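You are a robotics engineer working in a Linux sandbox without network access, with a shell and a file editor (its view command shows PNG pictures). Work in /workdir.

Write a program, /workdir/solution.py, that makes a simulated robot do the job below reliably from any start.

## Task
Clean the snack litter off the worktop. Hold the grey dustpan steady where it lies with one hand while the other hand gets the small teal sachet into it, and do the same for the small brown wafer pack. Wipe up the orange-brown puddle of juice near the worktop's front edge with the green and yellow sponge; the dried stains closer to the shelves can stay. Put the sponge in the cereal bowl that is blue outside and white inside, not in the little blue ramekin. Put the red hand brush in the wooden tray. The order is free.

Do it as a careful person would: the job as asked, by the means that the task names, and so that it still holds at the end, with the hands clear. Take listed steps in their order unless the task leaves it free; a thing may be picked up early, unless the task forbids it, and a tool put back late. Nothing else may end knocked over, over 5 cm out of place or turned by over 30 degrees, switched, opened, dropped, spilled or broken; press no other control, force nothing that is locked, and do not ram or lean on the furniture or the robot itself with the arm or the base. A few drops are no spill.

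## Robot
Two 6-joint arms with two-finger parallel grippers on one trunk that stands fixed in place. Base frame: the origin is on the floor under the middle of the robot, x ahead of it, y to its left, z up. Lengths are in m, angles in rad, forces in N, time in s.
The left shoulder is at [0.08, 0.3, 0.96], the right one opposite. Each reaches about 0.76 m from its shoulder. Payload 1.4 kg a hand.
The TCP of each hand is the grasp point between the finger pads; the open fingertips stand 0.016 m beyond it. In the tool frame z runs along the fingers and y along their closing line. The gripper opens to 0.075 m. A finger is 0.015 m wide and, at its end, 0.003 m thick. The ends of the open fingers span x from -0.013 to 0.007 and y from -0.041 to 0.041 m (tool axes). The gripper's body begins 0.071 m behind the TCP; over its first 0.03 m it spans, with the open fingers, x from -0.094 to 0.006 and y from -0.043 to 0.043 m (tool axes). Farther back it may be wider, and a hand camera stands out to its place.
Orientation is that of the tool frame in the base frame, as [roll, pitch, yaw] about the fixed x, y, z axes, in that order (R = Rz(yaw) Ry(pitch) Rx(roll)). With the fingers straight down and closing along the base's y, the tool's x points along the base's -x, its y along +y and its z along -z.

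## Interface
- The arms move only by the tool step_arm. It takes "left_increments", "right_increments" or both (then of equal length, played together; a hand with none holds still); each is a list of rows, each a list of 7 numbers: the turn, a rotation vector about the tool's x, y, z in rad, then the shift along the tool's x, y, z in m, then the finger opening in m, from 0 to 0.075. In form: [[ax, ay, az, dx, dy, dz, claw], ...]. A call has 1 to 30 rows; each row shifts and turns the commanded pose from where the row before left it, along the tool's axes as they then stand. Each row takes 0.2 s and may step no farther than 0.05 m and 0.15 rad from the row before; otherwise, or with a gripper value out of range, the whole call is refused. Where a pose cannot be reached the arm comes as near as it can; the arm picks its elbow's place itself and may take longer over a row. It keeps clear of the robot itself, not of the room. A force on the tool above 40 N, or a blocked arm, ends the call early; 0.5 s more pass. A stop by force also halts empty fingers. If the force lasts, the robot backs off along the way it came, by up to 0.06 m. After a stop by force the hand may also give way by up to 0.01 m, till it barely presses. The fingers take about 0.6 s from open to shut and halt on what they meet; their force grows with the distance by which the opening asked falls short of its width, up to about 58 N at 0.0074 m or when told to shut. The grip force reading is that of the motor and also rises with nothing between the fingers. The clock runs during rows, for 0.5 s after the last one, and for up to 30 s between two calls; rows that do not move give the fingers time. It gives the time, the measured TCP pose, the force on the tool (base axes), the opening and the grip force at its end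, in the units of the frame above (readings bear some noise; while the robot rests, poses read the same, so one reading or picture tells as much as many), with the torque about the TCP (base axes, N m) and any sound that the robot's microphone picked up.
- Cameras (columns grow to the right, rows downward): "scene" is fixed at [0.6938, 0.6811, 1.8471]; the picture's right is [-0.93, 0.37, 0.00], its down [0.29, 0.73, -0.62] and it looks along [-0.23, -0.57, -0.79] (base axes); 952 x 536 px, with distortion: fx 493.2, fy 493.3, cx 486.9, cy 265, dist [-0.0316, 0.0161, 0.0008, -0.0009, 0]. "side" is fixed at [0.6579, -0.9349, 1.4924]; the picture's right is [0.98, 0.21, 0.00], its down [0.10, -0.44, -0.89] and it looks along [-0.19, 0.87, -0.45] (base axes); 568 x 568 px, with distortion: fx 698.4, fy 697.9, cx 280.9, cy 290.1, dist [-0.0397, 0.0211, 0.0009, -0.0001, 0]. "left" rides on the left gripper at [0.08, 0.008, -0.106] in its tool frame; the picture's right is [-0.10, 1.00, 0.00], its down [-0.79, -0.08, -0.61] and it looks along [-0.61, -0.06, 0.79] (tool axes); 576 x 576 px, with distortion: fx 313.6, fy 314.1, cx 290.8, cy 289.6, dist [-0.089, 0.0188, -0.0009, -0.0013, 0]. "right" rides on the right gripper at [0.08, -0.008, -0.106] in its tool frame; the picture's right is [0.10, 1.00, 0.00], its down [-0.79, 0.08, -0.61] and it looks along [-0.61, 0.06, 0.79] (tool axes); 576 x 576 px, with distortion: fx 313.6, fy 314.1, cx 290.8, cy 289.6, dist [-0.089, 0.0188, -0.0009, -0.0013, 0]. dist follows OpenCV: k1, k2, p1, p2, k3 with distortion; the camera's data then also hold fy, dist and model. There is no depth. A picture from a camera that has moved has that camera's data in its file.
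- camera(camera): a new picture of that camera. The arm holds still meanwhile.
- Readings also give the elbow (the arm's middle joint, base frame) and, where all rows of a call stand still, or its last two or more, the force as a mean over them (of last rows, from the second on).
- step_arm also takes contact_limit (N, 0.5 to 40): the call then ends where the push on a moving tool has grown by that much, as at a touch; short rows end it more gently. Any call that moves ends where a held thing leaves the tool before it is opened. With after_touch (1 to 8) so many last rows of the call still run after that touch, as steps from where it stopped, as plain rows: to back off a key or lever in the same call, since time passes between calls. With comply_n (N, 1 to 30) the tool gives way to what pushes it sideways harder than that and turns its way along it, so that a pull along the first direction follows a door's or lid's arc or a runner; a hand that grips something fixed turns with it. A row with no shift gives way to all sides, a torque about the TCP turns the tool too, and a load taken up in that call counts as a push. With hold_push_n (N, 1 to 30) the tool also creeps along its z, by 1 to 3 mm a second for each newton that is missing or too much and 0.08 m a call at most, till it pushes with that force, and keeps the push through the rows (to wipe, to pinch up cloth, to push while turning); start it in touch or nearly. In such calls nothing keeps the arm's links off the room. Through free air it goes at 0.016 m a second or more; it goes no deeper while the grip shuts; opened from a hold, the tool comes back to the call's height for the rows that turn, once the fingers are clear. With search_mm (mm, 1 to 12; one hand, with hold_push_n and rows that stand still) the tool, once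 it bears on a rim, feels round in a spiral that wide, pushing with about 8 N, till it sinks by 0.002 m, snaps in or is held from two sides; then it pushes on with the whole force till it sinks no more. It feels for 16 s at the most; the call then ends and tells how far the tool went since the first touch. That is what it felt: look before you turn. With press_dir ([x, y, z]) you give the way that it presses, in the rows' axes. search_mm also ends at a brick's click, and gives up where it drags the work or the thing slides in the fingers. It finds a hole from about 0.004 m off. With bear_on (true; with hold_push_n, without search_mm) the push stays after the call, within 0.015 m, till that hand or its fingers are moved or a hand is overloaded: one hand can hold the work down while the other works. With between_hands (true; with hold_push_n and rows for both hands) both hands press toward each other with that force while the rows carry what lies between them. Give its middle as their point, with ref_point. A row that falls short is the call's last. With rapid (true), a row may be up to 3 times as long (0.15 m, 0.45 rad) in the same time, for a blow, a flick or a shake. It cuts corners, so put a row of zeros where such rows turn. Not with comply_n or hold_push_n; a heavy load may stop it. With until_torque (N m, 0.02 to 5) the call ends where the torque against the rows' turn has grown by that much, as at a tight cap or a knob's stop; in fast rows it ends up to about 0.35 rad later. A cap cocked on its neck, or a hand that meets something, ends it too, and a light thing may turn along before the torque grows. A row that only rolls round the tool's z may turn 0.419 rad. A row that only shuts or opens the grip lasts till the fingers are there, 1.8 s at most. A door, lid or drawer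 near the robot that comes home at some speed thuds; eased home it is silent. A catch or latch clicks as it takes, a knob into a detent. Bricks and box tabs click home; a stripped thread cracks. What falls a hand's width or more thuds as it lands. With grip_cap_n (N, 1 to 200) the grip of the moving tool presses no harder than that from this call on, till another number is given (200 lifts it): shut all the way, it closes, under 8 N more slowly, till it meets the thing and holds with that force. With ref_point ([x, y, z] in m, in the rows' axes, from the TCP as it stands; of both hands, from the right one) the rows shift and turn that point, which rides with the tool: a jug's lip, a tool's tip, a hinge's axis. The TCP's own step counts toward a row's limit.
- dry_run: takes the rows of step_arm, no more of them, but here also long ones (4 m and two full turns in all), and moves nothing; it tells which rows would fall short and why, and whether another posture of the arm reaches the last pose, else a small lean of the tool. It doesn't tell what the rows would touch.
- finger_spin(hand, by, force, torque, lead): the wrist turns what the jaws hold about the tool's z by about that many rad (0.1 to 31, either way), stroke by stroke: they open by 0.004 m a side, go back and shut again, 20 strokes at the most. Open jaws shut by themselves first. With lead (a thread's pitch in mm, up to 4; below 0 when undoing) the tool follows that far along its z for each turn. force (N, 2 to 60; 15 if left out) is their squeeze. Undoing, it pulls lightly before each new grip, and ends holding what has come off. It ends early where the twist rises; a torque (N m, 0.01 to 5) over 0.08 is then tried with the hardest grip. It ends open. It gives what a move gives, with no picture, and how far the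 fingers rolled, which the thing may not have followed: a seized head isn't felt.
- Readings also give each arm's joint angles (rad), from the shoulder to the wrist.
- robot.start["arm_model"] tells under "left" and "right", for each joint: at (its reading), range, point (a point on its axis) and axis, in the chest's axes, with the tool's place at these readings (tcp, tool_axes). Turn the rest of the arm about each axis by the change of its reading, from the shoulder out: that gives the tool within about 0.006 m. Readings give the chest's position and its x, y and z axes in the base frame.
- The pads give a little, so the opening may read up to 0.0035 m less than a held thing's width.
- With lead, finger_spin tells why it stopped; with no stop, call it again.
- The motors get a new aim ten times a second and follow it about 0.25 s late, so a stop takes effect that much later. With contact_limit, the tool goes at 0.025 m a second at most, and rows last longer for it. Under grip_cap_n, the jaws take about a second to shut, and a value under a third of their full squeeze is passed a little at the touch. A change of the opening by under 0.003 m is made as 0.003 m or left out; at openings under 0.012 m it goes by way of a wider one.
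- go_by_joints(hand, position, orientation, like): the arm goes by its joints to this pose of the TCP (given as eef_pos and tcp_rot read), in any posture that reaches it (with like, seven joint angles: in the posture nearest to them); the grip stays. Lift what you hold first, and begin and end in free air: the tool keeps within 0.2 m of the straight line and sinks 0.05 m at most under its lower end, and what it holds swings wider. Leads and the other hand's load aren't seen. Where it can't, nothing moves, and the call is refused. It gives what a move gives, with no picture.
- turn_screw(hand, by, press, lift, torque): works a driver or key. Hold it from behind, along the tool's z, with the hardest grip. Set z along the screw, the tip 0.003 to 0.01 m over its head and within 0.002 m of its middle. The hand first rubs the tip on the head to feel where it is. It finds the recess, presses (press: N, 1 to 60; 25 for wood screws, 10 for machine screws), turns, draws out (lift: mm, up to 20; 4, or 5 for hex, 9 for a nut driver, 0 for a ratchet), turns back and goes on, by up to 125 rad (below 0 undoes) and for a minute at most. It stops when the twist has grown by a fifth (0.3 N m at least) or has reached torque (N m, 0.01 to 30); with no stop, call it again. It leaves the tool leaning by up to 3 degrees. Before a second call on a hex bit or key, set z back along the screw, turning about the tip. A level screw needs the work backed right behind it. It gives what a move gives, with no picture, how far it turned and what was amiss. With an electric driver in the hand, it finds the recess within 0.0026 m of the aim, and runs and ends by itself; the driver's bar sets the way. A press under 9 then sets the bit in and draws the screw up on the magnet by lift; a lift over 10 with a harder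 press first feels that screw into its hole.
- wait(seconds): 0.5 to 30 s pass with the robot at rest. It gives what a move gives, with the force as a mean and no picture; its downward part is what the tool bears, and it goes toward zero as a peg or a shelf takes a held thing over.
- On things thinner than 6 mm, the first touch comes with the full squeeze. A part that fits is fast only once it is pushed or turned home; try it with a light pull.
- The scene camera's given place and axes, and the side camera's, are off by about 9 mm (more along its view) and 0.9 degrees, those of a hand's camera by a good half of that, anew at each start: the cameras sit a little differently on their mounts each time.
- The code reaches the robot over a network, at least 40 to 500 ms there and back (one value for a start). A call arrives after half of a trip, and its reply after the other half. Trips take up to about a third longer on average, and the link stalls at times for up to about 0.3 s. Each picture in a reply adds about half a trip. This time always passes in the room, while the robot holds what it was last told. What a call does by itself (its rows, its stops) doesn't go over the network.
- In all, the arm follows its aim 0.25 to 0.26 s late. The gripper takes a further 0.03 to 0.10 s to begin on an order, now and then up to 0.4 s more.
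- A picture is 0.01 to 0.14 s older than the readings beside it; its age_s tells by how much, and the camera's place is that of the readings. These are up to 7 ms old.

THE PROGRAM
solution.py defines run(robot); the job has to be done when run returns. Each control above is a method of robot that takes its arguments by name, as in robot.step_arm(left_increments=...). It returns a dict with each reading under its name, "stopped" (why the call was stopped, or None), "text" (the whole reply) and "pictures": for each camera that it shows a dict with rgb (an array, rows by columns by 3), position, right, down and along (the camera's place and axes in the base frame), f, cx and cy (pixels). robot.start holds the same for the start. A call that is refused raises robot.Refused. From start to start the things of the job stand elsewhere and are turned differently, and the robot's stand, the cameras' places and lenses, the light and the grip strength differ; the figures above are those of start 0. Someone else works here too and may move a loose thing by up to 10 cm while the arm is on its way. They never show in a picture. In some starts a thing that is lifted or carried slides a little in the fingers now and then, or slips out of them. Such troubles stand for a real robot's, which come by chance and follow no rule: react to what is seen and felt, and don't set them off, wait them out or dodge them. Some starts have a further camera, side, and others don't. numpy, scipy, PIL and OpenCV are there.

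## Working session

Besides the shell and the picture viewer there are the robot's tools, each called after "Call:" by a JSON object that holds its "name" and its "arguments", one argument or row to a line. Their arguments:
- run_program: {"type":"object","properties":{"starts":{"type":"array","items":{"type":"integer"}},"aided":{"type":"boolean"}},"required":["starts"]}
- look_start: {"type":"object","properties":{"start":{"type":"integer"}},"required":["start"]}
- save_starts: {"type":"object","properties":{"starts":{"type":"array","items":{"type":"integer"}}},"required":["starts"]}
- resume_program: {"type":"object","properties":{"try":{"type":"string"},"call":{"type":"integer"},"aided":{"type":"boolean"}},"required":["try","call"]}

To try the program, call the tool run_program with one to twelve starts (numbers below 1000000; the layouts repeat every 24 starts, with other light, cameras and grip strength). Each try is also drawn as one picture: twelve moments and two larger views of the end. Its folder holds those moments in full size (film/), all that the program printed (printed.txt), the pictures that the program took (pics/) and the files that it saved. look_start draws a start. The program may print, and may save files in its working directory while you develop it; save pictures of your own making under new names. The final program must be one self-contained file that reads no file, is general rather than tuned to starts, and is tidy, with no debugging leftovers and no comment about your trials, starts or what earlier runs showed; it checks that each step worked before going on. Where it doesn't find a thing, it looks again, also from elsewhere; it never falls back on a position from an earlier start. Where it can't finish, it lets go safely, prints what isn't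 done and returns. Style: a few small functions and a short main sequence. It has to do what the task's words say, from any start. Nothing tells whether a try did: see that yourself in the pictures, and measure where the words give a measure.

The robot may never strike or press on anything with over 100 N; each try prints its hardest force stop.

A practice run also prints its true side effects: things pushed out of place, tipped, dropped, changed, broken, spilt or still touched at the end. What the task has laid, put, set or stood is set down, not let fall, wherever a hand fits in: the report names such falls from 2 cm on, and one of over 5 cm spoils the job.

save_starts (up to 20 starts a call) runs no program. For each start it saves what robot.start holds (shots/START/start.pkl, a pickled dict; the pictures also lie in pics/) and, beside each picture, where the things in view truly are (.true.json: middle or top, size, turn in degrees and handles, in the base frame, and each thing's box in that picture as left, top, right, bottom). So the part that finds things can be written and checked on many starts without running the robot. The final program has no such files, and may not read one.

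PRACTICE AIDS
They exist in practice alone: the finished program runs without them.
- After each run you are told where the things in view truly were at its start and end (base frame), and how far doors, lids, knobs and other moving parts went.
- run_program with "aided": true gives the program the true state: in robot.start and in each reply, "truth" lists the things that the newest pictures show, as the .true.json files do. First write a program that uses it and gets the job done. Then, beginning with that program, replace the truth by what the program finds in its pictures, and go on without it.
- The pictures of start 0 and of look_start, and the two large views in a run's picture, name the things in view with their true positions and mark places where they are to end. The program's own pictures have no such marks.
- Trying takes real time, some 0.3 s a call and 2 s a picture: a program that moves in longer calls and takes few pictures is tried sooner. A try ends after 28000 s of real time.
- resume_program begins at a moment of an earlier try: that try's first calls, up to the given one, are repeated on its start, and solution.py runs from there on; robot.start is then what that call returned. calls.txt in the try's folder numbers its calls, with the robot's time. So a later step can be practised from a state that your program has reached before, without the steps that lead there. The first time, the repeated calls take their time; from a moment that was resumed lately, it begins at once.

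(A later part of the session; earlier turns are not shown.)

```bash
cd /workdir; cat src/a_base.py src/b_arm.py src/c_cam.py
```

```text
"""Clears snack litter, a spill, a sponge and a hand brush from a worktop with two arms.

The hands survey the worktop with their cameras and calibrate themselves on its pattern. Things are found by fitting
their outlines to the pictures; grasps are chosen for reach and clearance; every step is checked and tried again.
"""
import collections
import contextlib
import itertools

import cv2
import numpy as np
from scipy.optimize import least_squares, minimize
from scipy.spatial import cKDTree
from scipy.spatial.transform import Rotation as Rot

TOP = 0.88
OPEN = 0.075
ROUNDS, TRIES = 12, 4
FAINTEST = -0.17  # the poorest fit of an outline that counts as seeing the thing
DROPS = 20  # so many 2 mm cells of juice are only a few drops
UP = np.array([0.0, 0.0, 1.0])
JOINTS = [0, 1, 3, 4, 5, 6]
FINGERTIPS = np.array([[0.006, -0.039, 0.015], [0.006, 0.039, 0.015]])
# x, y, z, heading, pitch and roll of the poses from which each hand views the worktop
SURVEY = {
    "left": [(0.33, 0.50, 1.15, 20, 36, 0), (0.33, 0.30, 1.15, 0, 36, 0), (0.37, 0.10, 1.13, -15, 38, 0),
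             (0.54, 0.22, 1.07, -5, 38, 0), (0.45, 0.28, 1.05, 0, 22, 45), (0.43, 0.36, 1.05, 0, 20, -45)],
    "right": [(0.30, -0.38, 1.15, 0, 30, 0), (0.33, -0.18, 1.15, 10, 36, 0), (0.38, 0.0, 1.10, 20, 38, 0),
              (0.42, -0.06, 1.06, 20, 30, -45), (0.44, 0.0, 1.06, 30, 36, 45), (0.54, -0.10, 1.07, 25, 44, 0)],
}


Grasp = collections.namedtuple("Grasp", "pos rot opening")


class Failure(Exception):
    """A step of the job cannot be done."""


def turn(vec):
    return Rot.from_rotvec(vec).as_matrix()


def facing(heading, pitch, roll=0.0):
    """Tool axes with the fingers pitched from straight down toward the heading."""
    return Rot.from_euler("ZYZ", np.stack(np.broadcast_arrays(heading, np.pi - pitch, roll), -1)).as_matrix()


def combinations(*choices):
    """One array for each list of choices; together they run through every combination."""
    return np.transpose(list(itertools.product(*choices)))


def grid(x, y, step, height=TOP):
    xs, ys = np.meshgrid(np.arange(*x, step), np.arange(*y, step), indexing="ij")
    return np.dstack([xs, ys, np.full_like(xs, height)])


# ---------------------------------------------------------------- arms

def hand_points(opening):
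    """Points on the fingers, the gripper's body, the camera and the wrist, in tool axes."""
    fingers = [(x, side * y, 0.016 - 0.076 * share) for share in np.linspace(0, 1, 9) for side in (-1, 1)
               for x in np.linspace(0.007, -0.013 - 0.077 * share, 2 + int(5 * share))
               for y in (opening / 2, opening / 2 + 0.003 + 0.027 * share)]
    body = itertools.product(np.linspace(-0.094, 0.006, 5), np.linspace(-0.045, 0.045, 5), (-0.071, -0.1))
    camera = [(x, y, z) for x, z in ((0.03, -0.1), (0.055, -0.1), (0.075, -0.1), (0.091, -0.096), (0.106, -0.117))
              for y in np.linspace(-0.022, 0.022, 9)]
    wrist = itertools.product((-0.11, -0.045, -0.01), (-0.035, 0.035), (-0.15, -0.2, -0.25))
    return np.array([*fingers, *body, *camera, *wrist])


class Arm:
    """One arm: its calibrated kinematics and its moves. It keeps track of the joints last aimed at."""

    def __init__(self, robot, side):
        self.robot, self.side, self.reply = robot, side, robot.start
        model, picture = robot.start["arm_model"][side], robot.start["pictures"][side]
        chest = np.array(robot.start["chest position"])
        self.home, limits, self.axes, points = (np.array(model[k])[JOINTS] for k in ("at", "range", "axis", "point"))
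        self.low, self.high = limits[:, 0] + [0, 0, 0.25, 0.02, 0.05, 0.05], limits[:, 1] - 0.02
        self.points, self.tcp = points + chest, model["tcp"] + chest
        self.tool = Rot.from_matrix(np.transpose(model["tool_axes"])).as_matrix()
        lens = np.transpose([picture[k] for k in ("right", "down", "along")])
        self.mount = self.tool.T @ (picture["position"] - self.tcp), Rot.from_matrix(self.tool.T @ lens).as_matrix()
        self.errors, self.mask, self.white = np.zeros(12), None, None
        self.aim, self.claw = self.joints, OPEN
        self.grasp, self.load = None, None

    @property
    def joints(self):
        return np.array(self.reply[self.side + "_joint angles"])[JOINTS]

    @property
    def opening(self):
        return self.reply[self.side + "_opening"]

    def chain(self, q):
        """For rows of joint angles: the tool's places and axes, and the joints' places and axes."""
        q = np.atleast_2d(q)
        rot, shift, points, axes = np.tile(np.eye(3), (len(q), 1, 1)), np.zeros((len(q), 3)), [], []
        for point, axis, angle in zip(self.points, self.axes, (q - self.home).T):
            points.append(rot @ point + shift)
            axes.append(rot @ axis)
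            rot = rot @ turn(np.outer(angle, axis))
            shift = points[-1] - rot @ point
        return rot @ self.tcp + shift, rot @ self.tool, np.stack(points, 1), np.stack(axes, 1)

    def links(self, q):
        """For rows of joint angles: points along the elbow, the forearm and wrist, and the hand, with their radii."""
        pos, rot, points, _ = self.chain(q + self.errors[:6])
        rods = points[:, 1:-1, None] + np.linspace(0, 1, 7)[:, None] * np.diff(points[:, 1:, None], axis=1)
        return ((np.hstack([rods[:, 0], rods[:, 1, :3]]), 0.09), (rods[:, 1:].reshape(len(pos), -1, 3), 0.045),
                (pos[:, None] + hand_points(OPEN)[::3] @ rot.transpose(0, 2, 1), 0.012))

    def pose(self, q=None):
        pos, rot, *_ = self.chain((self.joints if q is None else q) + self.errors[:6])
        return pos[0], rot[0]

    def camera(self, q):
        pos, rot, *_ = self.chain(q + self.errors[:6])
        return pos + rot @ (self.mount[0] + self.errors[6:9]), rot @ turn(self.errors[9:]) @ self.mount[1]

    def solve(self, pos, rot):
        """Joint angles for tool poses, and by how much each falls short."""
        pos, rot = np.reshape(pos, (-1, 3)), np.reshape(rot, (-1, 3, 3))
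        q = np.tile([0, 0.5, 1.1, 1.0, 1.57, 0], (len(pos), 1))
        for _ in range(25):
            at, held, points, axes = self.chain(q + self.errors[:6])
            slope = np.dstack([np.cross(axes, at[:, None] - points), 0.2 * axes])
            miss = np.c_[pos - at, 0.2 * Rot.from_matrix(rot @ held.transpose(0, 2, 1)).as_rotvec()]
            damping = np.multiply.outer(1e-5 + 0.2 * np.linalg.norm(miss, axis=1), np.eye(6))
            for _ in range(2):
                step = np.linalg.solve(slope @ slope.transpose(0, 2, 1) + damping, slope @ miss[..., None])[..., 0]
                slope[((q <= self.low) & (step < 0)) | ((q >= self.high) & (step > 0))] = 0
            q = np.clip(q + step, self.low, self.high)
        return q, np.linalg.norm(miss, axis=1)

    def steps(self, path):
        """Turns and shifts along the tool's axes that lead from the present aim through a path of joint angles."""
        pos, rot, *_ = self.chain(np.vstack([self.aim, path]))
        return (Rot.from_matrix(rot[:-1].transpose(0, 2, 1) @ rot[1:]).as_rotvec(),
                np.einsum("nji,nj->ni", rot[:-1], np.diff(pos, axis=0)))

    def play(self, path, claws=None, **options):
        rows = np.c_[(*self.steps(path), np.full(len(path), self.claw) if claws is None else claws)].tolist()
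        for first in range(0, len(rows), 30):
            self.reply = self.robot.step_arm(**{self.side + "_increments": rows[first:first + 30]}, **options)
            trouble = self.reply["stopped"] or next((v for k, v in self.reply.items() if "out of reach" in k), None)
            if trouble:
                self.aim, self.load = self.joints, None if "left the tool" in trouble else self.load
                raise Failure(f"the {self.side} arm was stopped ({trouble})")
        self.aim = path[-1]

    def move(self, *poses, pace=0.035):
        """Goes through tool poses (place, axes) in straight lines, easing into each."""
        here, held = self.pose(self.aim)
        share, path = np.linspace(0, 1, 41)[1:, None], [self.aim]
        for pos, rot in poses:
            swing = Rot.from_matrix(held.T @ rot).as_rotvec()
            path.extend(self.solve(here + share * (pos - here), held @ turn(share * swing))[0])
            here, held = pos, rot
        turns, shifts = (np.linalg.norm(part, axis=1) for part in self.steps(path))
        rows = np.cumsum(np.maximum(turns / 0.12, shifts / pace))
        marks = np.concatenate([a + (b - a) * (1 - np.cos(np.linspace(0, np.pi, int(1.6 * (b - a)) + 2)[1:])) / 2
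                                for a, b in zip(rows[::40], rows[40::40])])
        self.play(np.transpose([np.interp(marks, rows, angles) for angles in np.transpose(path)]))

    def shift(self, by, pace=0.035):
        pos, rot = self.pose(self.aim)
        self.move((pos + by, rot), pace=pace)

    def travel(self, pos, rot, height=TOP + 0.17):
        """Goes to a pose by way of a safe height."""
        here, held = self.pose(self.aim)
        rise = [(np.r_[here[:2], height], held)] if here[2] < height - 0.005 else []
        sink = [(np.r_[pos[:2], height], rot)] if pos[2] < height - 0.005 else []
        self.move(*rise, *sink, (pos, rot))

    def descend(self, pos, rot):
        """Comes down to a pose in ever smaller steps, each making up for the sag and friction seen after the last."""
        lag, axes = np.zeros(3), rot
        for step, height in enumerate((0.045, 0.025, 0.01, 0, 0)):
            self.move((pos + lag + height * UP, axes), pace=0.01 if step else 0.025)
            (aim, wanted), (at, held) = self.pose(self.aim), self.pose()
            if at[2] > pos[2] + height + 0.025:
                raise Failure(f"the {self.side} hand is held up on its way down")
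            if not height and at[2] < pos[2] + 0.0015:
                return
            lag, axes = aim - at if height else np.r_[lag[:2], aim[2] - at[2]], axes if step else wanted @ held.T @ rot

    def grip(self, force):
        self.claw = 0.0
        self.play(np.tile(self.aim, (6, 1)), grip_cap_n=force)

    def release(self):
        """Opens the fingers slowly and draws them up."""
        if self.grasp:
            self.claw, self.grasp, self.load = self.grasp.opening, None, None
            self.play(np.tile(self.aim, (10, 1)), np.linspace(np.clip(self.opening, 0.012, self.claw), self.claw, 10))
            self.shift(0.04 * UP, pace=0.015)

    def back_off(self):
        self.shift([-0.03, 0.1 * self.points[0, 1], 0.02])

    def park(self):
        self.travel(np.array([0.3, 1.35 * self.points[0, 1], TOP + 0.22]), facing(0, 0.45))


# ---------------------------------------------------------------- cameras

class View:
    """A picture from a hand's camera and the place from which it was taken."""

    def __init__(self, arm):
        picture = arm.robot.camera(camera=arm.side)["pictures"][arm.side]
        self.arm, self.joints, self.rgb = arm, arm.joints, picture["rgb"]
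        self.focal = np.array([picture["f"], picture.get("fy", picture["f"])])
        self.centre, self.dist = np.array([picture["cx"], picture["cy"]]), picture.get("dist", np.zeros(5))
        self.hidden, self.votes = arm.mask, {}
        self.place()
        if arm.load:
            pos, rot = arm.pose()
            self.hidden = self.hidden | self.cover(pos + arm.load.points @ rot.T, 20)

    def place(self, play=0.0):
        (self.pos,), (self.rot,) = self.arm.camera(self.joints + play)

    def project(self, points):
        local = (points - self.pos) @ self.rot
        flat = local[..., :2] / np.maximum(local[..., 2:], 0.3 * np.linalg.norm(local, axis=-1, keepdims=True))
        square, (k1, k2, p1, p2, _) = (flat ** 2).sum(-1, keepdims=True), self.dist
        bent = flat * (1 + k1 * square + k2 * square ** 2 + 2 * (flat @ [p2, p1])[..., None]) + square * [p2, p1]
        return bent * self.focal + self.centre

    def rays(self, pixels):
        """Directions of pixels in the camera's axes."""
        bent = (np.reshape(pixels, (-1, 1, 2)) - self.centre) / self.focal
        flat = cv2.undistortPoints(bent, np.eye(3), np.asarray(self.dist, float))[:, 0]
        return np.c_[flat, np.ones(len(flat))]

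    def sample(self, image, points):
        return cv2.remap(image, self.project(points).astype(np.float32), None, cv2.INTER_LINEAR)

    def cover(self, points, border):
        """The mask of the pixels within and just around the outline of some points."""
        mask = cv2.fillConvexPoly(np.zeros(self.rgb.shape[:2], np.uint8), cv2.convexHull(np.int32(self.project(points))), 1)
        return cv2.dilate(mask, np.ones((2 * border + 1,) * 2)) > 0

    def tones(self):
        """Per pixel: log(R/G), log(B/G) and log(G)."""
        red, green, blue = cv2.split(np.log(cv2.GaussianBlur(np.float32(self.rgb), (0, 0), 0.8) + 8))
        return np.dstack([red - green, blue - green, green])


def find_hand(views):
    """The hand is what stays dark in every picture; returns its mask and the pixels of both fingertips."""
    light = cv2.GaussianBlur(np.max([v.rgb.mean(2) for v in views], 0), (0, 0), 0.7)
    dark = cv2.morphologyEx(np.uint8(light < 0.6 * np.median(light[:200])), cv2.MORPH_OPEN, np.ones((2, 2)))
    labels = cv2.connectedComponents(dark)[1]
    rows, cols = np.nonzero(labels == np.bincount(labels[dark > 0]).argmax())
    mask = cv2.fillConvexPoly(np.zeros_like(dark), cv2.convexHull(np.int32(np.c_[cols, rows])), 1)
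    halves = [cols < views[0].centre[0], cols >= views[0].centre[0]]
    tips = [half & (rows <= rows[half].min() + 1) for half in halves]
    return (cv2.dilate(mask, np.ones((9, 9))) > 0,
            np.array([[cols[tip].mean(), rows[tip].min() - 0.5] for tip in tips]))


def worktop_tint(views):
    """log(R/G) and log(B/G) of the bare worktop, which serves as a camera's white."""
    plan = grid((0.4, 0.8), (-0.15, 0.6), 0.01)
    tints = np.vstack([v.sample(v.tones(), plan)[v.sample(np.uint8(~v.hidden), plan) > 0, :2] for v in views])
    return np.median(tints[tints[:, 0] - tints[:, 1] < 0.35], 0)


def speckles(view):
    """Features of the worktop's pattern, found on a top view: their places, camera rays and descriptors."""
    plan = grid((0.3, 0.85), view.pos[1] + np.array([-0.45, 0.45]), 0.001)
    grey = cv2.cvtColor(cv2.blur(view.rgb, (5, 5)), cv2.COLOR_RGB2HSV)[..., 1] < 90
    usable = view.sample(np.uint8(grey & ~view.hidden), plan)
    keys, codes = cv2.SIFT_create(3000, contrastThreshold=0.01).detectAndCompute(
        view.sample(cv2.cvtColor(view.rgb, cv2.COLOR_RGB2GRAY), plan), cv2.erode(usable, np.ones((9, 9))))
    places = plan[0, 0] + 0.001 * np.array([[k.pt[1], k.pt[0], 0] for k in keys]).reshape(-1, 3)
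    return places[:, :2], (places - view.pos) @ view.rot, codes


def pair_up(first, second):
    """Camera rays of the speckles that two views share."""
    if min(len(first[0]), len(second[0])) < 12:
        return []
    found = cv2.BFMatcher().knnMatch(first[2], second[2], k=2)
    i, j = np.array([(a.queryIdx, a.trainIdx) for a, b in found if a.distance < 0.8 * b.distance], int).reshape(-1, 2).T
    near = np.linalg.norm(first[0][i] - second[0][j], axis=1) < 0.12
    i, j = i[near], j[near]
    if len(i) < 12:
        return []
    flat = cv2.findHomography(first[0][i], second[0][j], cv2.RANSAC, 0.0015)[1].ravel() > 0
    return list(zip(first[1][i[flat]], second[1][j[flat]]))[::flat.sum() // 80 + 1] if flat.sum() >= 12 else []


def calibrate(arms, views):
    """Fits joint offsets and camera mounts so that all views agree on the worktop; returns its front edge."""
    own, tips = [[v for v in views if v.arm is arm] for arm in arms], []
    for arm, seen in zip(arms, own):
        arm.mask, pixels = find_hand(seen)
        for view in seen:
            view.hidden = arm.mask
        arm.white = worktop_tint(seen)
        tips.append(seen[0].rays(pixels))
    marks = [speckles(v) for v in views]
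    pairs = [(i, j, *rays) for i, j in itertools.combinations(range(len(views)), 2) for rays in pair_up(marks[i], marks[j])]
    if len(pairs) < 200:
        raise Failure("the worktop's pattern is not seen well enough to calibrate the hands")
    i, j, first, second = map(np.array, zip(*pairs))
    spread = np.array([0.005, 0.008, 0.015, 0.04, 0.04, 0.04, 0.005, 0.005, 0.008, 0.008, 0.008, 0.008])

    def on_worktop(pos, rot):
        rays = np.einsum("nij,nj->ni", rot[i], first)
        return pos[i] + rays * (TOP - pos[i, 2:]) / rays[:, 2:]

    def misfit(x):
        play, cameras, at_tips = 0.002 * x[24:].reshape(-1, 6), [], []
        for arm, errors, seen, tip in zip(arms, spread * x[:24].reshape(2, 12), own, tips):
            arm.errors = errors
            cameras.append(arm.camera(np.array([v.joints + play[views.index(v)] for v in seen])))
            local = (FINGERTIPS - arm.mount[0] - errors[6:9]) @ turn(errors[9:]) @ arm.mount[1]
            at_tips.append(local / local[:, 2:] - tip)
        pos, rot = map(np.concatenate, zip(*cameras))
        local = np.einsum("nji,nj->ni", rot[j], on_worktop(pos, rot) - pos[j])
        apart = local[:, :2] / local[:, 2:] - second[:, :2] / second[:, 2:]
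        return np.r_[np.arcsinh(apart / 0.002).ravel(), np.ravel(at_tips) / 0.002, x]

    best = least_squares(misfit, np.zeros(24 + 6 * len(views)), max_nfev=30, ftol=1e-4).x
    misfit(best)
    for view, play in zip(views, 0.002 * best[24:].reshape(-1, 6)):
        view.place(play)
    return np.percentile(on_worktop(np.array([v.pos for v in views]), np.array([v.rot for v in views]))[:, 0], 0.5)
```

```bash
cd /workdir; cat src/d_things.py src/e_scene.py
```

```text
# ---------------------------------------------------------------- things

# hue range (degrees) and chroma range in the plane of log(R/G) and log(B/G), with the worktop as white
COLOURS = {"red": (-20, 12, 0.6, 9), "brown": (-75, -15, 0.3, 9), "juice": (-70, -40, 0.1, 0.7),
           "wood": (-85, -50, 0.25, 9), "sponge": (-160, -75, 0.2, 9), "teal": (150, 205, 0.06, 9),
           "blue": (75, 120, 0.1, 0.4), "cobalt": (115, 150, 0.4, 9), "grey": (90, 175, 0.018, 0.1),
           "dark": (0, 360, 0, 0.2)}


def slab(*sections):
    """Top and bottom outline of a body given by sections (x, half width, bottom, top) in mm."""
    x, half, low, high = np.transpose(sections) / 1000
    return [np.c_[np.r_[x, x[::-1]], np.r_[half, -half[::-1]], np.r_[z, z[::-1]]] for z in (high, low)]


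def ovals(*levels):
    """Outlines of a round body given by levels (half length, half width, height) in mm."""
    angle = np.linspace(0, 2 * np.pi, 16, endpoint=False)
    return [np.c_[a * np.cos(angle), b * np.sin(angle), np.full(16, z)] / 1000 for a, b, z in levels]


class Shape:
    """A thing's form: convex parts with their colours, the ways it can lie, and how it is viewed, gripped or filled.

    upright, lying: its grips, each a point, the axis that the fingers close along, their opening and a cost.
    squeeze: the grip force. sag: how far its weight pulls the hand down.
    pitch, slant: the hand's best pitch for gripping it and for viewing it.
    hollow: its middle, its half size and the height of its floor. spots: where things are put in it, and a cost.
    Lengths are given in mm and angles in degrees.
    """

    def __init__(self, name, parts, rolls=(0,), upright=(), lying=(), squeeze=0, sag=0, pitch=30, slant=33,
                 hollow=(), spots=()):
        points = np.vstack([np.linspace(a, b, int(np.linalg.norm(b - a) / 0.006) + 1, endpoint=False)
                            for _, rings in parts for ring in rings for a, b in zip(ring, np.roll(ring, 1, 0))])
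        middle = (points.min(0) + points.max(0)) / 2
        self.name, self.size, self.points, self.squeeze = name, np.ptp(points, axis=0), points - middle, squeeze
        self.parts = [(colour, [ring - middle for ring in rings]) for colour, rings in parts]
        self.colour, self.core = next((colour, np.vstack(rings).mean(0)) for colour, rings in self.parts if colour)
        self.grips = [[(np.divide(point, 1000) - middle, axis, gap / 1000, cost) for point, axis, gap, cost in grips]
                      for grips in (upright, lying)]
        self.pitch, self.slant = np.radians([pitch, slant])
        self.sag, self.hollow = sag / 1000, np.divide(hollow, 1000)
        self.spots = [(np.array([x, y, 0]) / 1000, cost) for x, y, cost in spots]
        self.poses = [Rot.from_euler("xz", [roll, yaw], degrees=True).as_matrix()
                      for roll in rolls for yaw in range(0, 360, 30)]


def pinches(high, low):
    """Grips on a standing pouch: best high up, on its faces and from a wide opening."""
    return [((0, 0, z), axis, gap, cost) for z, axis, gap, cost in
            ((high, 1, 56, 0), (high, 1, 42, 1.5), (low, 1, 56, 2.5), (low, 1, 42, 4), (low, 0, 62, 7))]


TRAY = Shape("wooden tray",
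             [("wood", slab((-230, 155, 0, 41), (230, 155, 0, 41)))] +
             [("wood", slab((x - 5, 78, 0, 62), (x + 5, 78, 0, 62))) for x in (-225, 225)],
             hollow=(0, 0, 215, 140, 10),
             spots=[(x, y, np.hypot(x, y) / 60) for x in (-40, 0, 40) for y in (-40, 0, 40)])
PAN = Shape("dustpan",
            [("grey", slab((-49, 121, 0, 46), (13, 121, 0, 41), (130, 121, 0, 4))),
             ("grey", slab((-171, 7, 50, 62), (-150, 13, 46, 64), (-49, 10, 30, 46))),
             ("dark", slab((135, 121, 0, 3), (170, 121, 0, 1)))],
            upright=[((-130, 0, 51), 1, 60, 0), ((-90, 0, 45), 1, 60, 1)] +
                    [((x, y, 32), 1, 50, 2) for x in (-15, 10) for y in (-120, 120)],
            squeeze=15, pitch=65, hollow=(28, 0, 77, 118, 3),
            spots=[(x, y, abs(x) / 20 + (y > 60)) for x in (-5, 15, 40, 65) for y in (-45, 0, 40, 75)])
BRUSH = Shape("hand brush",
              [(None, slab((-35, 17, 0, 40), (142, 14, 0, 40))),
               ("red", slab((-33, 17, 44, 60), (90, 17, 44, 60), (140, 12, 44, 58))),
               ("red", slab((-142, 6, 62, 74), (-125, 11, 58, 78), (5, 11, 50, 64)))],
              rolls=(0, 90, -90), squeeze=60, sag=20, upright=[((25, 0, 50), 1, 62, 0), ((-12, 0, 52), 1, 58, 3)],
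              lying=[((15, 0, 30), 2, 75, 0), ((-45, 0, 62), 2, 50, 4)])
BOWL = Shape("cereal bowl",
             [("blue", ovals((75, 75, 68), (68, 68, 42), (53, 53, 18), (32, 32, 3))), (None, ovals((75, 75, 68)))],
             slant=58, hollow=(0, 0, 60, 60, 22), spots=[(0, 0, 0)])
RAMEKIN = Shape("ramekin", [("cobalt", ovals((44, 44, 46), (42, 42, 0))), (None, ovals((44, 44, 46)))])
SPONGE = Shape("sponge", [("sponge", slab((-46, 28, 0, 31), (-42, 31, 0, 31), (42, 31, 0, 31), (46, 28, 0, 31)))],
               rolls=(0, 90), upright=[((0, 0, 23), 1, 75, 0)], lying=[((0, 0, 16), 2, 65, 0)], squeeze=12)
SACHET = Shape("teal sachet", [(None, ovals((15, 8, 30), (14, 9, 0))), ("teal", ovals((16, 1, 66), (15, 8, 30)))],
               rolls=(0, 90), upright=pinches(48, 32), lying=[((0, 0, 24), 0, 60, 0)], squeeze=4, slant=42)
WAFER = Shape("wafer pack", [("brown", ovals((18, 1, 94), (17, 11, 45), (15, 12, 0)))],
              rolls=(0, 90), upright=pinches(74, 58), lying=[((0, 0, 35), 0, 62, 0)], squeeze=4, slant=42)
# each shape with the stretch of the worktop (y) on which it is looked for
SHAPES = {TRAY: (-0.7, 0.0), PAN: (-0.3, 0.3), BRUSH: (-0.7, 0.25), BOWL: (0.0, 0.7), RAMEKIN: (0.0, 0.9),
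          SPONGE: (0.0, 0.75), SACHET: (-0.3, 0.5), WAFER: (-0.3, 0.5)}


def smoothness(light):
    """Per pixel: up to 1 where a picture is much smoother than the speckled worktop, else below 0."""
    grain = cv2.medianBlur(cv2.blur(np.abs(light - cv2.GaussianBlur(light, (0, 0), 2.4)), (3, 3)), 5)
    return 3 - 7 * grain / np.median(grain[:240])


def evidence(view, colour):
    """Per pixel: up to 1 where it shows the colour, below 0 where it does not, and 0 where it is hidden."""
    if colour not in view.votes:
        tones, (first, last, least, most) = view.tones(), COLOURS[colour]
        a, b = cv2.split(cv2.blur(np.float32(tones[..., :2] - view.arm.white), (3, 3) if colour == "grey" else (1, 1)))
        chroma, shade = np.hypot(a, b), np.median(tones[:240, :, 2]) - tones[..., 2]
        fits = ((np.degrees(np.arctan2(b, a)) - first) % 360 < last - first) & (chroma < most)
        strength = np.where(fits, 2 * (chroma / least - 1) if least else 5 * (shade - 0.45), -1)
        if colour == "grey":
            strength = np.maximum(strength, np.where((chroma < 0.2) & (shade > 0.1), smoothness(tones[..., 2]), -1))
        view.votes[colour] = np.float32(np.clip(strength, np.where(~fits & (chroma > 0.25), -0.2, -0.4), 1) * ~view.hidden)
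    return view.votes[colour]


class Thing:
    """A shape at a place."""

    def __init__(self, shape, pos, rot):
        self.shape, self.pos, self.rot = shape, pos, rot

    def world(self, points):
        return points @ self.rot.T + self.pos

    @property
    def points(self):
        return self.world(self.shape.points)

    def resting(self, floor):
        """The same thing, raised or lowered onto a floor."""
        return Thing(self.shape, self.pos + (floor - self.points[:, 2].min()) * UP, self.rot)

    def holds(self, point):
        return bool((np.abs((point - self.pos) @ self.rot[:, :2] - self.shape.hollow[:2]) < self.shape.hollow[2:4]).all())

    def outline(self, view, border=6):
        """The picture's window around the thing, and in it each pixel's part (counted from 1)."""
        parts = [view.project(self.world(np.vstack(rings))) for _, rings in self.shape.parts]
        span = np.vstack(parts)
        low, high = np.clip([span.min(0) - border, span.max(0) + border], 0, view.rgb.shape[1::-1]).astype(int)
        labels = np.zeros((high - low)[::-1], np.uint8)
        for label, part in enumerate(parts if labels.size else [], 1):
            cv2.fillConvexPoly(labels, cv2.convexHull(np.int32(16 * (part - low))), label, shift=4)
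        return np.s_[low[1]:high[1], low[0]:high[0]], labels

    def match(self, view):
        """The votes for the thing's colours within its outline, less those just outside, and the pixels in view."""
        window, labels = self.outline(view)
        if not labels.size:
            return np.zeros(2)
        votes = np.concatenate([evidence(view, colour)[window][labels == label]
                                for label, (colour, _) in enumerate(self.shape.parts, 1) if colour])
        around = evidence(view, self.shape.colour)[window][cv2.dilate(labels, np.ones((11, 11))) > 255 * (labels > 0)]
        return np.array([votes.sum() - 0.5 * around[around > 0].sum(), np.count_nonzero(votes)])

    def quality(self, views):
        """The mean vote over the views; lower where little of the thing is in view."""
        score, area = sum(self.match(v) * (np.linalg.norm(self.pos - v.pos) / v.focal[0]) ** 2 for v in views)
        doubt = 0.06 * len(views) * np.sort(self.shape.size)[1:].prod()
        return (score - 0.4 * doubt) / (area + doubt)


def refine(thing, views, drag=0.0):
    """Shifts and turns a thing on its support until its outline fits the views best; drag is the cost of a metre."""
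    lever = thing.shape.size.max() / 2
    weights = np.array([np.linalg.norm(thing.pos - v.pos) ** 2 for v in views])
    weights /= 1 + weights @ [thing.match(v)[1] for v in views]

    def moved(x):
        return Thing(thing.shape, thing.pos + [x[0], x[1], 0], turn(x[2] / lever * UP) @ thing.rot)

    def misfit(x):
        return drag * np.linalg.norm(x) - weights @ [moved(x).match(v)[0] for v in views]

    options = {"initial_simplex": np.r_[np.zeros((1, 3)), 0.25 * lever * np.eye(3)], "xatol": 3e-4, "fatol": 1}
    return moved(minimize(misfit, np.zeros(3), method="Nelder-Mead", options=options).x)


def search(shape, views, plan, floor):
    """The best fits of a shape within a grid of places; floor(shape, point) tells the height of its support."""
    votes = sum(v.sample(np.maximum(evidence(v, shape.colour), 0), plan + share * shape.size[2] * UP)
                for v in views for share in (0.2, 0.5, 0.8))
    votes = cv2.GaussianBlur(votes, (0, 0), shape.size[:2].mean() / 0.02)
    peaks = np.flatnonzero((votes == cv2.dilate(votes, np.ones((9, 9)))) & (votes > 0.2 * votes.max()))
    spots = plan.reshape(-1, 3)[peaks[np.argsort(-votes.ravel()[peaks])[:5]]]
    seeds = [Thing(shape, spot - rot @ shape.core, rot).resting(floor(shape, spot))
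             for spot in spots for rot in shape.poses]
    best = {}
    for seed in sorted(seeds, key=lambda seed: -seed.quality(views)):
        best.setdefault((*np.round(seed.pos, 2), *np.round(np.abs(seed.rot[0]), 1)), seed)
    fits = [refine(seed, views) for seed in list(best.values())[:5]]
    return [fit for fit in fits if ((plan[0, 0] < fit.pos) & (fit.pos < plan[-1, -1]))[:2].all()]


# ---------------------------------------------------------------- what is known of the worktop

def find_juice(views, plan):
    """The patches of a grid that have the juice's colour in most views, each as an array of places."""
    seen = sum(v.sample(np.float32(~v.hidden), plan) for v in views)
    wet = sum(v.sample(np.float32(evidence(v, "juice") > 0), plan) for v in views)
    count, labels = cv2.connectedComponents(cv2.morphologyEx(np.uint8(wet > 0.6 * seen + 0.1), cv2.MORPH_OPEN, np.ones((3, 3))))
    return [plan[labels == label] for label in range(1, count)]


class Scene:
    """Both arms, the things as last seen, the place of the spill and the juice that is left of it.

    stowed: the things seen to lie in their targets. lifted: those picked up and not set down since.
    """

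    def __init__(self, robot):
        self.arms = self.left, self.right = Arm(robot, "left"), Arm(robot, "right")
        self.things, self.stowed, self.lifted = {}, set(), set()
        self.edge, self.spill, self.juice = None, None, []

    def __getitem__(self, shape):
        self.require(shape)
        return self.things[shape]

    def require(self, *shapes):
        for shape in shapes:
            if shape not in self.things:
                raise Failure(f"the {shape.name} is not to be seen")

    def inside(self, shape, target):
        return shape in self.things and target in self.things and self[target].holds(self[shape].pos)

    def floor(self, shape, point):
        """The height of what a shape would rest on at a point."""
        holders = [t for t in self.things.values() if t.shape.spots and not shape.spots and t.holds(point)]
        return TOP + max([t.shape.hollow[4] for t in holders], default=0)

    def survey(self, sideways):
        """Views the whole worktop with both hands and finds everything anew."""
        views = []
        for arm in self.arms:
            for x, y, z, *angles in SURVEY[arm.side]:
                arm.travel(np.array([x, y + sideways, z]), facing(*np.radians(angles)))
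                views.append(View(arm))
            arm.park()
        self.edge = self.edge or calibrate(self.arms, views)
        self.interpret(views)

    def interpret(self, views):
        self.locate_juice(views)
        for shape, span in SHAPES.items():
            self.locate(shape, views, grid((self.edge - 0.02, self.edge + 0.47), span, 0.005))

    def update(self, shape, views):
        """Finds a thing again near where it was."""
        self.locate(shape, views, grid(*self[shape].pos[:2, None] + [-0.16, 0.16], 0.004))
        if shape not in self.things:
            raise Failure(f"the {shape.name} is not where it was")

    def discount(self, shape, view):
        """Weakens the votes where other brown things could pass for the wafer, and where the bowl may hide the sponge."""
        votes = evidence(view, shape.colour)
        if shape is WAFER:
            for points in [self[other].points for other in (TRAY, BRUSH) if other in self.things] + self.juice:
                votes[view.cover(points, 5) & (votes != 0)] = -0.15
        if shape is SPONGE and BOWL in self.things:
            window, labels = self[BOWL].outline(view)
            votes[window][(labels == 1) & (votes[window] < 0)] = -0.15

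    def locate(self, shape, views, plan):
        """Finds a thing within a grid of places, or forgets it; of like fits, the one nearest its last place wins."""
        for view in views:
            self.discount(shape, view)
        fits, last = search(shape, views, plan, self.floor), self.things.pop(shape, None)
        tolls = [0.05 + 2 * np.linalg.norm(fit.pos - last.pos) if last else 0 for fit in fits]
        if last:
            fits, tolls = fits + [refine(last, views, drag=20 * shape.size.max())], tolls + [0]
        rated = [(quality - toll, fit) for fit, toll in zip(fits, tolls) if (quality := fit.quality(views)) > FAINTEST]
        if shape in self.stowed:
            rated.append((FAINTEST, last))
        if rated:
            self.things[shape] = max(rated, key=lambda pair: pair[0])[1]

    def locate_juice(self, views):
        """The spill is the biggest patch of juice near the front edge; from then on only its place is looked at."""
        if self.spill is None:
            patches = find_juice(views, grid((self.edge - 0.02, self.edge + 0.22), (-0.1, 0.7), 0.002))
            self.juice = sorted((p for p in patches if len(p) > 200 and p[:, 0].mean() > self.edge + 0.025), key=len)[-1:]
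            for patch in self.juice:
                low, high = patch.min(0) - 0.02, patch.max(0) + 0.02
                self.spill = grid((max(low[0], self.edge), high[0]), (low[1], high[1]), 0.002)
        else:
            self.juice = find_juice(views, self.spill)
```

```bash
cd /workdir; cat src/f_plan.py
```

```text
# ---------------------------------------------------------------- choosing poses

def solid(thing):
    """A thing's point cloud, filled in down to the worktop."""
    cloud = (thing.points[:, None] - np.outer(np.arange(0, 0.1, 0.007), UP)).reshape(-1, 3)
    return cloud[cloud[:, 2] > TOP]


def nearest(cloud, points, reach=0.045):
    """For each set of points, how near it comes to a cloud."""
    return cKDTree(cloud).query(points, distance_upper_bound=reach)[0].min(1)


def arm_gap(scene, arm, q):
    """How far the arm stays from the other one, for rows of joint angles."""
    other = scene.arms[arm is scene.left]
    return np.min([nearest(theirs[0], ours, a + b + 0.045) - a - b
                   for (ours, a), (theirs, b) in itertools.product(arm.links(q), other.links(other.joints))], 0)


def awkwardness(scene, arm, pos, rot, opening, load=None, rise=0.07):
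    """A cost for each tool pose that grows near obstacles and the joints' limits; infinite where it is impossible."""
    q, miss = arm.solve(pos, rot)
    cost, fine = np.full(len(pos), np.inf), np.flatnonzero(miss < 0.001)
    if not fine.size:
        return cost
    pos, rot, q = pos[fine], rot[fine], q[fine]
    raised, short = arm.solve(pos + rise * UP, rot)
    points = pos[:, None] + hand_points(opening) @ rot.transpose(0, 2, 1)
    gaps = [2 * (points[..., 2].min(1) - TOP), np.minimum(arm_gap(scene, arm, q), arm_gap(scene, arm, raised))]
    carried = pos[:, None] + (load.points[::2] if load else np.zeros((0, 3))) @ rot.transpose(0, 2, 1)
    gaps = np.array(gaps + [nearest(solid(thing), np.hstack([points, carried + 0.025 * UP * bool(shape.spots)]))
                            for shape, thing in scene.things.items() if not load or shape is not load.shape])
    cost[fine] = np.where(gaps.min(0) > 0.003, 10 * np.exp(-gaps / 0.007).sum(0), np.inf)
    cost[fine] += 2 * np.exp(-np.minimum(q - arm.low, arm.high - q) / 0.12).sum(1)
    cost[fine] += 6 * np.exp((arm.low[2] - q[:, 2]) / 0.25) + 100 * short
    return cost


def cheapest(costs, purpose):
    if not np.isfinite(costs).any():
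        raise Failure(f"there is no room to {purpose}")
    return np.unravel_index(np.argmin(costs), np.shape(costs))


def viewpoints(scene, arm, place, rot, slant):
    """Tool poses from which the camera sees a place: from aside, if the hand is empty, then about as the axes face."""
    swing, pitch = combinations(np.linspace(-1.5, 1.5, 11), np.radians([20, 30, 40, 50, 60]))
    heading = np.arctan2(-rot[0, 1], rot[1, 1]) + swing
    axes = facing(heading, pitch)
    pos = place - 0.23 * facing(heading, pitch + (0.07 if arm.load else 0.2))[..., 2] - axes @ arm.mount[0]
    costs = awkwardness(scene, arm, pos, axes, OPEN, arm.load, 0.02) + 15 * (pitch - slant) ** 2
    last = costs + 3 * np.abs(swing)
    pairs = costs[:, None] + last + 8 * np.abs(np.abs(swing[:, None] - swing) - 0.9)
    return [(pos[i], axes[i]) for i in cheapest(last if arm.load else pairs, "look closely")]


def grasps(scene, arm, thing):
    """The best grasp of a thing at each pitch of the hand, with its cost."""
    side, skew, lean, pitch = combinations((-np.pi / 2, np.pi / 2), np.linspace(-1, 1, 9), np.linspace(-0.35, 0.35, 5),
                                           np.radians([0, 10, 20, 30, 40, 50, 55, 60, 65, 70, 75]))
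    best = {}
    for point, axis, opening, cost in thing.shape.grips[int(thing.rot[2, 2] < 0.5)]:
        line, pos = thing.rot[:, axis], thing.world(point)
        pos[2] = max(pos[2], scene.floor(thing.shape, pos) + 0.021)
        rot = Rot.from_euler("ZX", np.c_[np.arctan2(line[1], line[0]) + side + skew, lean]).as_matrix() @ facing(0, pitch)
        costs = cost + (skew * np.ptp(thing.points @ np.cross(line, UP)) / 0.015) ** 2 + (lean / 0.17) ** 2
        fair = np.flatnonzero(costs < cost + 12)
        costs += 3 * (pitch - thing.shape.pitch) ** 2
        costs[fair] += awkwardness(scene, arm, np.tile(pos, (len(fair), 1)), rot[fair], opening)
        for i in fair:
            if costs[i] < best.get(pitch[i], [np.inf])[0]:
                best[pitch[i]] = costs[i], Grasp(pos, rot[i], opening)
    return list(best.values())


def in_hand(thing, grasp):
    """The thing in the tool's axes."""
    return Thing(thing.shape, (thing.pos - grasp.pos) @ grasp.rot, grasp.rot.T @ thing.rot)


def placings(load, grasp, spots, floor, tips=(0,)):
    """Tool poses that rest a held thing on spots as it lay when it was grasped, turned by any yaw and tipped a little."""
    yaw, tip, spot = combinations(np.radians(np.arange(-180, 180, 15)), tips, range(len(spots)))
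    rot = turn(np.outer(yaw, UP)) @ grasp.rot @ turn(np.outer(tip, [0, 1, 0]))
    places, costs = (np.array(column)[spot.astype(int)] for column in zip(*spots))
    pos = places - rot @ load.pos
    pos[:, 2] = floor - (rot[:, 2] @ load.points.T).min(1)
    slenderness = np.ptp(load.points @ grasp.rot[2]) / load.shape.size.min()
    return pos, rot, costs + 0.3 * np.abs(yaw) + 100 * np.abs(tip) * load.shape.size.max() * slenderness


def fillings(scene, arm, load, grasp, target):
    """Ways to set a held thing down in a target, the dustpan being filled from its far side: places, axes and costs."""
    spots = [(target.world(spot), cost) for spot, cost in target.shape.spots]
    pos, rot, costs = placings(load, grasp, spots, TOP + target.shape.hollow[4], np.linspace(-0.35, 0.35, 5))
    costs += 40 * (pos[:, 1] - target.pos[1]) * (target.shape is PAN)
    return pos, rot, costs + awkwardness(scene, arm, pos, rot, grasp.opening, load)


def best_placing(scene, arm, target):
    pos, rot, costs = fillings(scene, arm, arm.load, arm.grasp, scene[target])
    best = cheapest(costs, f"put the {arm.load.shape.name} in the {target.name}")
    return pos[best], rot[best]


def best_grasp(scene, arm, shape, target):
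    """The best way to pinch a thing so that it can then be set down in the target, if there is one."""
    found = grasps(scene, arm, scene[shape])
    costs = [cost + (fillings(scene, arm, in_hand(scene[shape], grasp), grasp, scene[target])[2].min() if target else 0)
             for cost, grasp in found]
    return found[cheapest(costs, f"grip the {shape.name}")[0]][1]


def best_strokes(scene, arm):
    """Tool places that take the held sponge to and fro over the juice, lengthwise and across, and the tool's axes."""
    low, high = np.vstack(scene.juice).min(0), np.vstack(scene.juice).max(0)
    zigzag = np.array([(0, 0, 0), (-1, -1, 0), (1, -1, 0), (1, 0, 0), (-1, 0, 0), (-1, 1, 0), (1, 1, 0)])
    strokes = np.vstack([zigzag, -zigzag[::-1, [1, 0, 2]]]) * np.maximum((high - low) / 2 - 0.015, 0.015)
    pos, rot, costs = placings(arm.load, arm.grasp, [((low + high) / 2, 0)], TOP)
    costs += np.max([awkwardness(scene, arm, pos + stroke, rot, arm.opening, arm.load) for stroke in strokes[:7]], 0)
    best = cheapest(costs, "wipe")
    return pos[best] + strokes, rot[best]
```

```bash
cd /workdir; cat src/g_job.py
```

```text
# ---------------------------------------------------------------- handling

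def go_over(scene, arm, pos, rot):
    """Takes the hand and its load to a pose, or over it, at a height that clears everything on the way."""
    here, held = arm.pose()
    points = np.vstack([hand_points(OPEN), *([arm.load.points] if arm.load else [])])
    hang = (arm.load.shape.sag if arm.load else 0) - min((points @ held[2]).min(), (points @ rot[2]).min())
    way, cloud = cKDTree(np.linspace(here[:2], pos[:2], 20)), np.vstack([thing.points for thing in scene.things.values()])
    height = cloud[way.query(cloud[:, :2])[0] < 0.17, 2].max(initial=TOP + 0.02) + hang + 0.035
    arm.travel(np.r_[pos[:2], max(pos[2], height)], rot, height)


def inspect(scene, arm, place, rot, slant=0.6):
    """Close views of a place."""
    views = []
    for pose in viewpoints(scene, arm, place, rot, slant):
        go_over(scene, arm, *pose)
        views.append(View(arm))
    return views


def approach(scene, arm, shape, plan):
    """Looks closely at a thing until it is where expected, and returns the plan made for it."""
    for _ in range(3):
        expected, views = scene[shape].pos, inspect(scene, arm, *plan()[:2], shape.slant)
        scene.update(shape, views)
        stayed = np.linalg.norm(scene[shape].pos - expected) < 0.015 + 0.05 * shape.size.max()
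        if stayed and scene[shape].quality(views[-1:]) > FAINTEST:
            break
    return plan()


def pinch(scene, arm, shape, target=None):
    """Closes the hand on a thing where it lies."""
    grasp = approach(scene, arm, shape, lambda: best_grasp(scene, arm, shape, target))
    arm.claw = grasp.opening
    go_over(scene, arm, grasp.pos, grasp.rot)
    arm.descend(grasp.pos, grasp.rot)
    arm.grasp = Grasp(*arm.pose(), grasp.opening)
    arm.grip(shape.squeeze)
    if arm.opening < 0.0007:
        raise Failure(f"the fingers closed beside the {shape.name}")


def pick_up(scene, arm, shape, target):
    scene.stowed.discard(shape)
    pinch(scene, arm, shape, target)
    arm.load = in_hand(scene.things.pop(shape), arm.grasp)
    scene.lifted.add(shape)
    arm.shift(0.03 * UP, pace=0.015)


def set_down(scene, arm, pos, rot):
    go_over(scene, arm, pos, rot)
    arm.descend(pos + 0.003 * UP, rot)
    arm.shift(-arm.load.shape.sag * UP, pace=0.008)
    scene.lifted.discard(arm.load.shape)
    scene.things[arm.load.shape] = Thing(arm.load.shape, pos + rot @ arm.load.pos, rot @ arm.load.rot)
    arm.release()


def put_in(scene, arm, target):
    """Sets the held thing down in a target and checks that it stays there."""
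    shape, plan = arm.load.shape, lambda: best_placing(scene, arm, target)
    pos, rot = plan() if target is PAN else approach(scene, arm, target, plan)
    set_down(scene, arm, pos, rot)
    scene.update(shape, inspect(scene, arm, scene[shape].pos, rot, shape.slant))
    if not scene.inside(shape, target):
        raise Failure(f"the {shape.name} did not stay in the {target.name}")
    scene.stowed.add(shape)


def wipe(scene, arm):
    """Rubs the held sponge over the juice, more firmly each time, until none is to be seen."""
    for depth in (0.009, 0.012, 0.015, 0.015):
        if not scene.juice:
            return
        strokes, rot = best_strokes(scene, arm)
        go_over(scene, arm, strokes[0], rot)
        arm.descend(strokes[0], rot)
        aim, axes = arm.pose(arm.aim)
        arm.move(*[(aim + stroke - strokes[0] - depth * UP, axes) for stroke in strokes], pace=0.015)
        scene.locate_juice(inspect(scene, arm, scene.spill.mean((0, 1)), rot))


def withdraw(scene, mishaps):
    """Puts back what is carried, lets go and takes both hands out of the way, as far as each of these can be done."""
    for arm in scene.arms:
        if arm.load:
            with contextlib.suppress(*mishaps):
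                set_down(scene, arm, arm.grasp.pos, arm.grasp.rot)
        for steps in ((arm.release, arm.park), (arm.back_off, arm.park)):
            with contextlib.suppress(*mishaps):
                for step in steps:
                    step()
                break


# ---------------------------------------------------------------- the job

def chores(scene):
    """The things that are still to be dealt with and their targets, in a handy order."""
    litter = sorted((SACHET, WAFER), key=lambda shape: scene[shape].pos[0] if shape in scene.things else np.inf)
    listed = [(BRUSH, TRAY), *((shape, PAN) for shape in litter), (SPONGE, BOWL)]
    wet = scene.spill is None or sum(map(len, scene.juice)) > DROPS
    return [(shape, target) for shape, target in listed
            if not scene.inside(shape, target) or shape in scene.lifted or (shape is SPONGE and wet)]


def do_chore(scene, shape, target):
    """Takes a thing to its target: litter while the right hand holds the dustpan, the sponge by way of the juice."""
    arm = scene.right if shape is BRUSH else scene.left
    scene.require(shape, target)
    if target is PAN and not scene.right.grasp:
        pinch(scene, scene.right, PAN)
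    elif target is not PAN and scene.right.grasp:
        scene.right.release()
        scene.right.park()
    pick_up(scene, arm, shape, target)
    if shape is SPONGE:
        wipe(scene, arm)
    put_in(scene, arm, target)


def run(robot):
    scene, tries, mishaps = Scene(robot), collections.Counter(), (Failure, robot.Refused)
    for sideways in itertools.islice(itertools.cycle((0, 0.04, -0.04)), ROUNDS):
        try:
            scene.survey(sideways)
            due = [chore for chore in chores(scene) if tries[chore] < TRIES]
            if not due:
                break
            for chore in sorted(due, key=lambda chore: tries[chore] // 2):
                tries[chore] += 1
                do_chore(scene, *chore)
        except mishaps as mishap:
            print(f"Starting over: {mishap}")
        withdraw(scene, mishaps)
    for shape, target in chores(scene):
        print(f"Not done: {'wiping up the juice, then ' * (shape is SPONGE)}the {shape.name} into the {target.name}")
```

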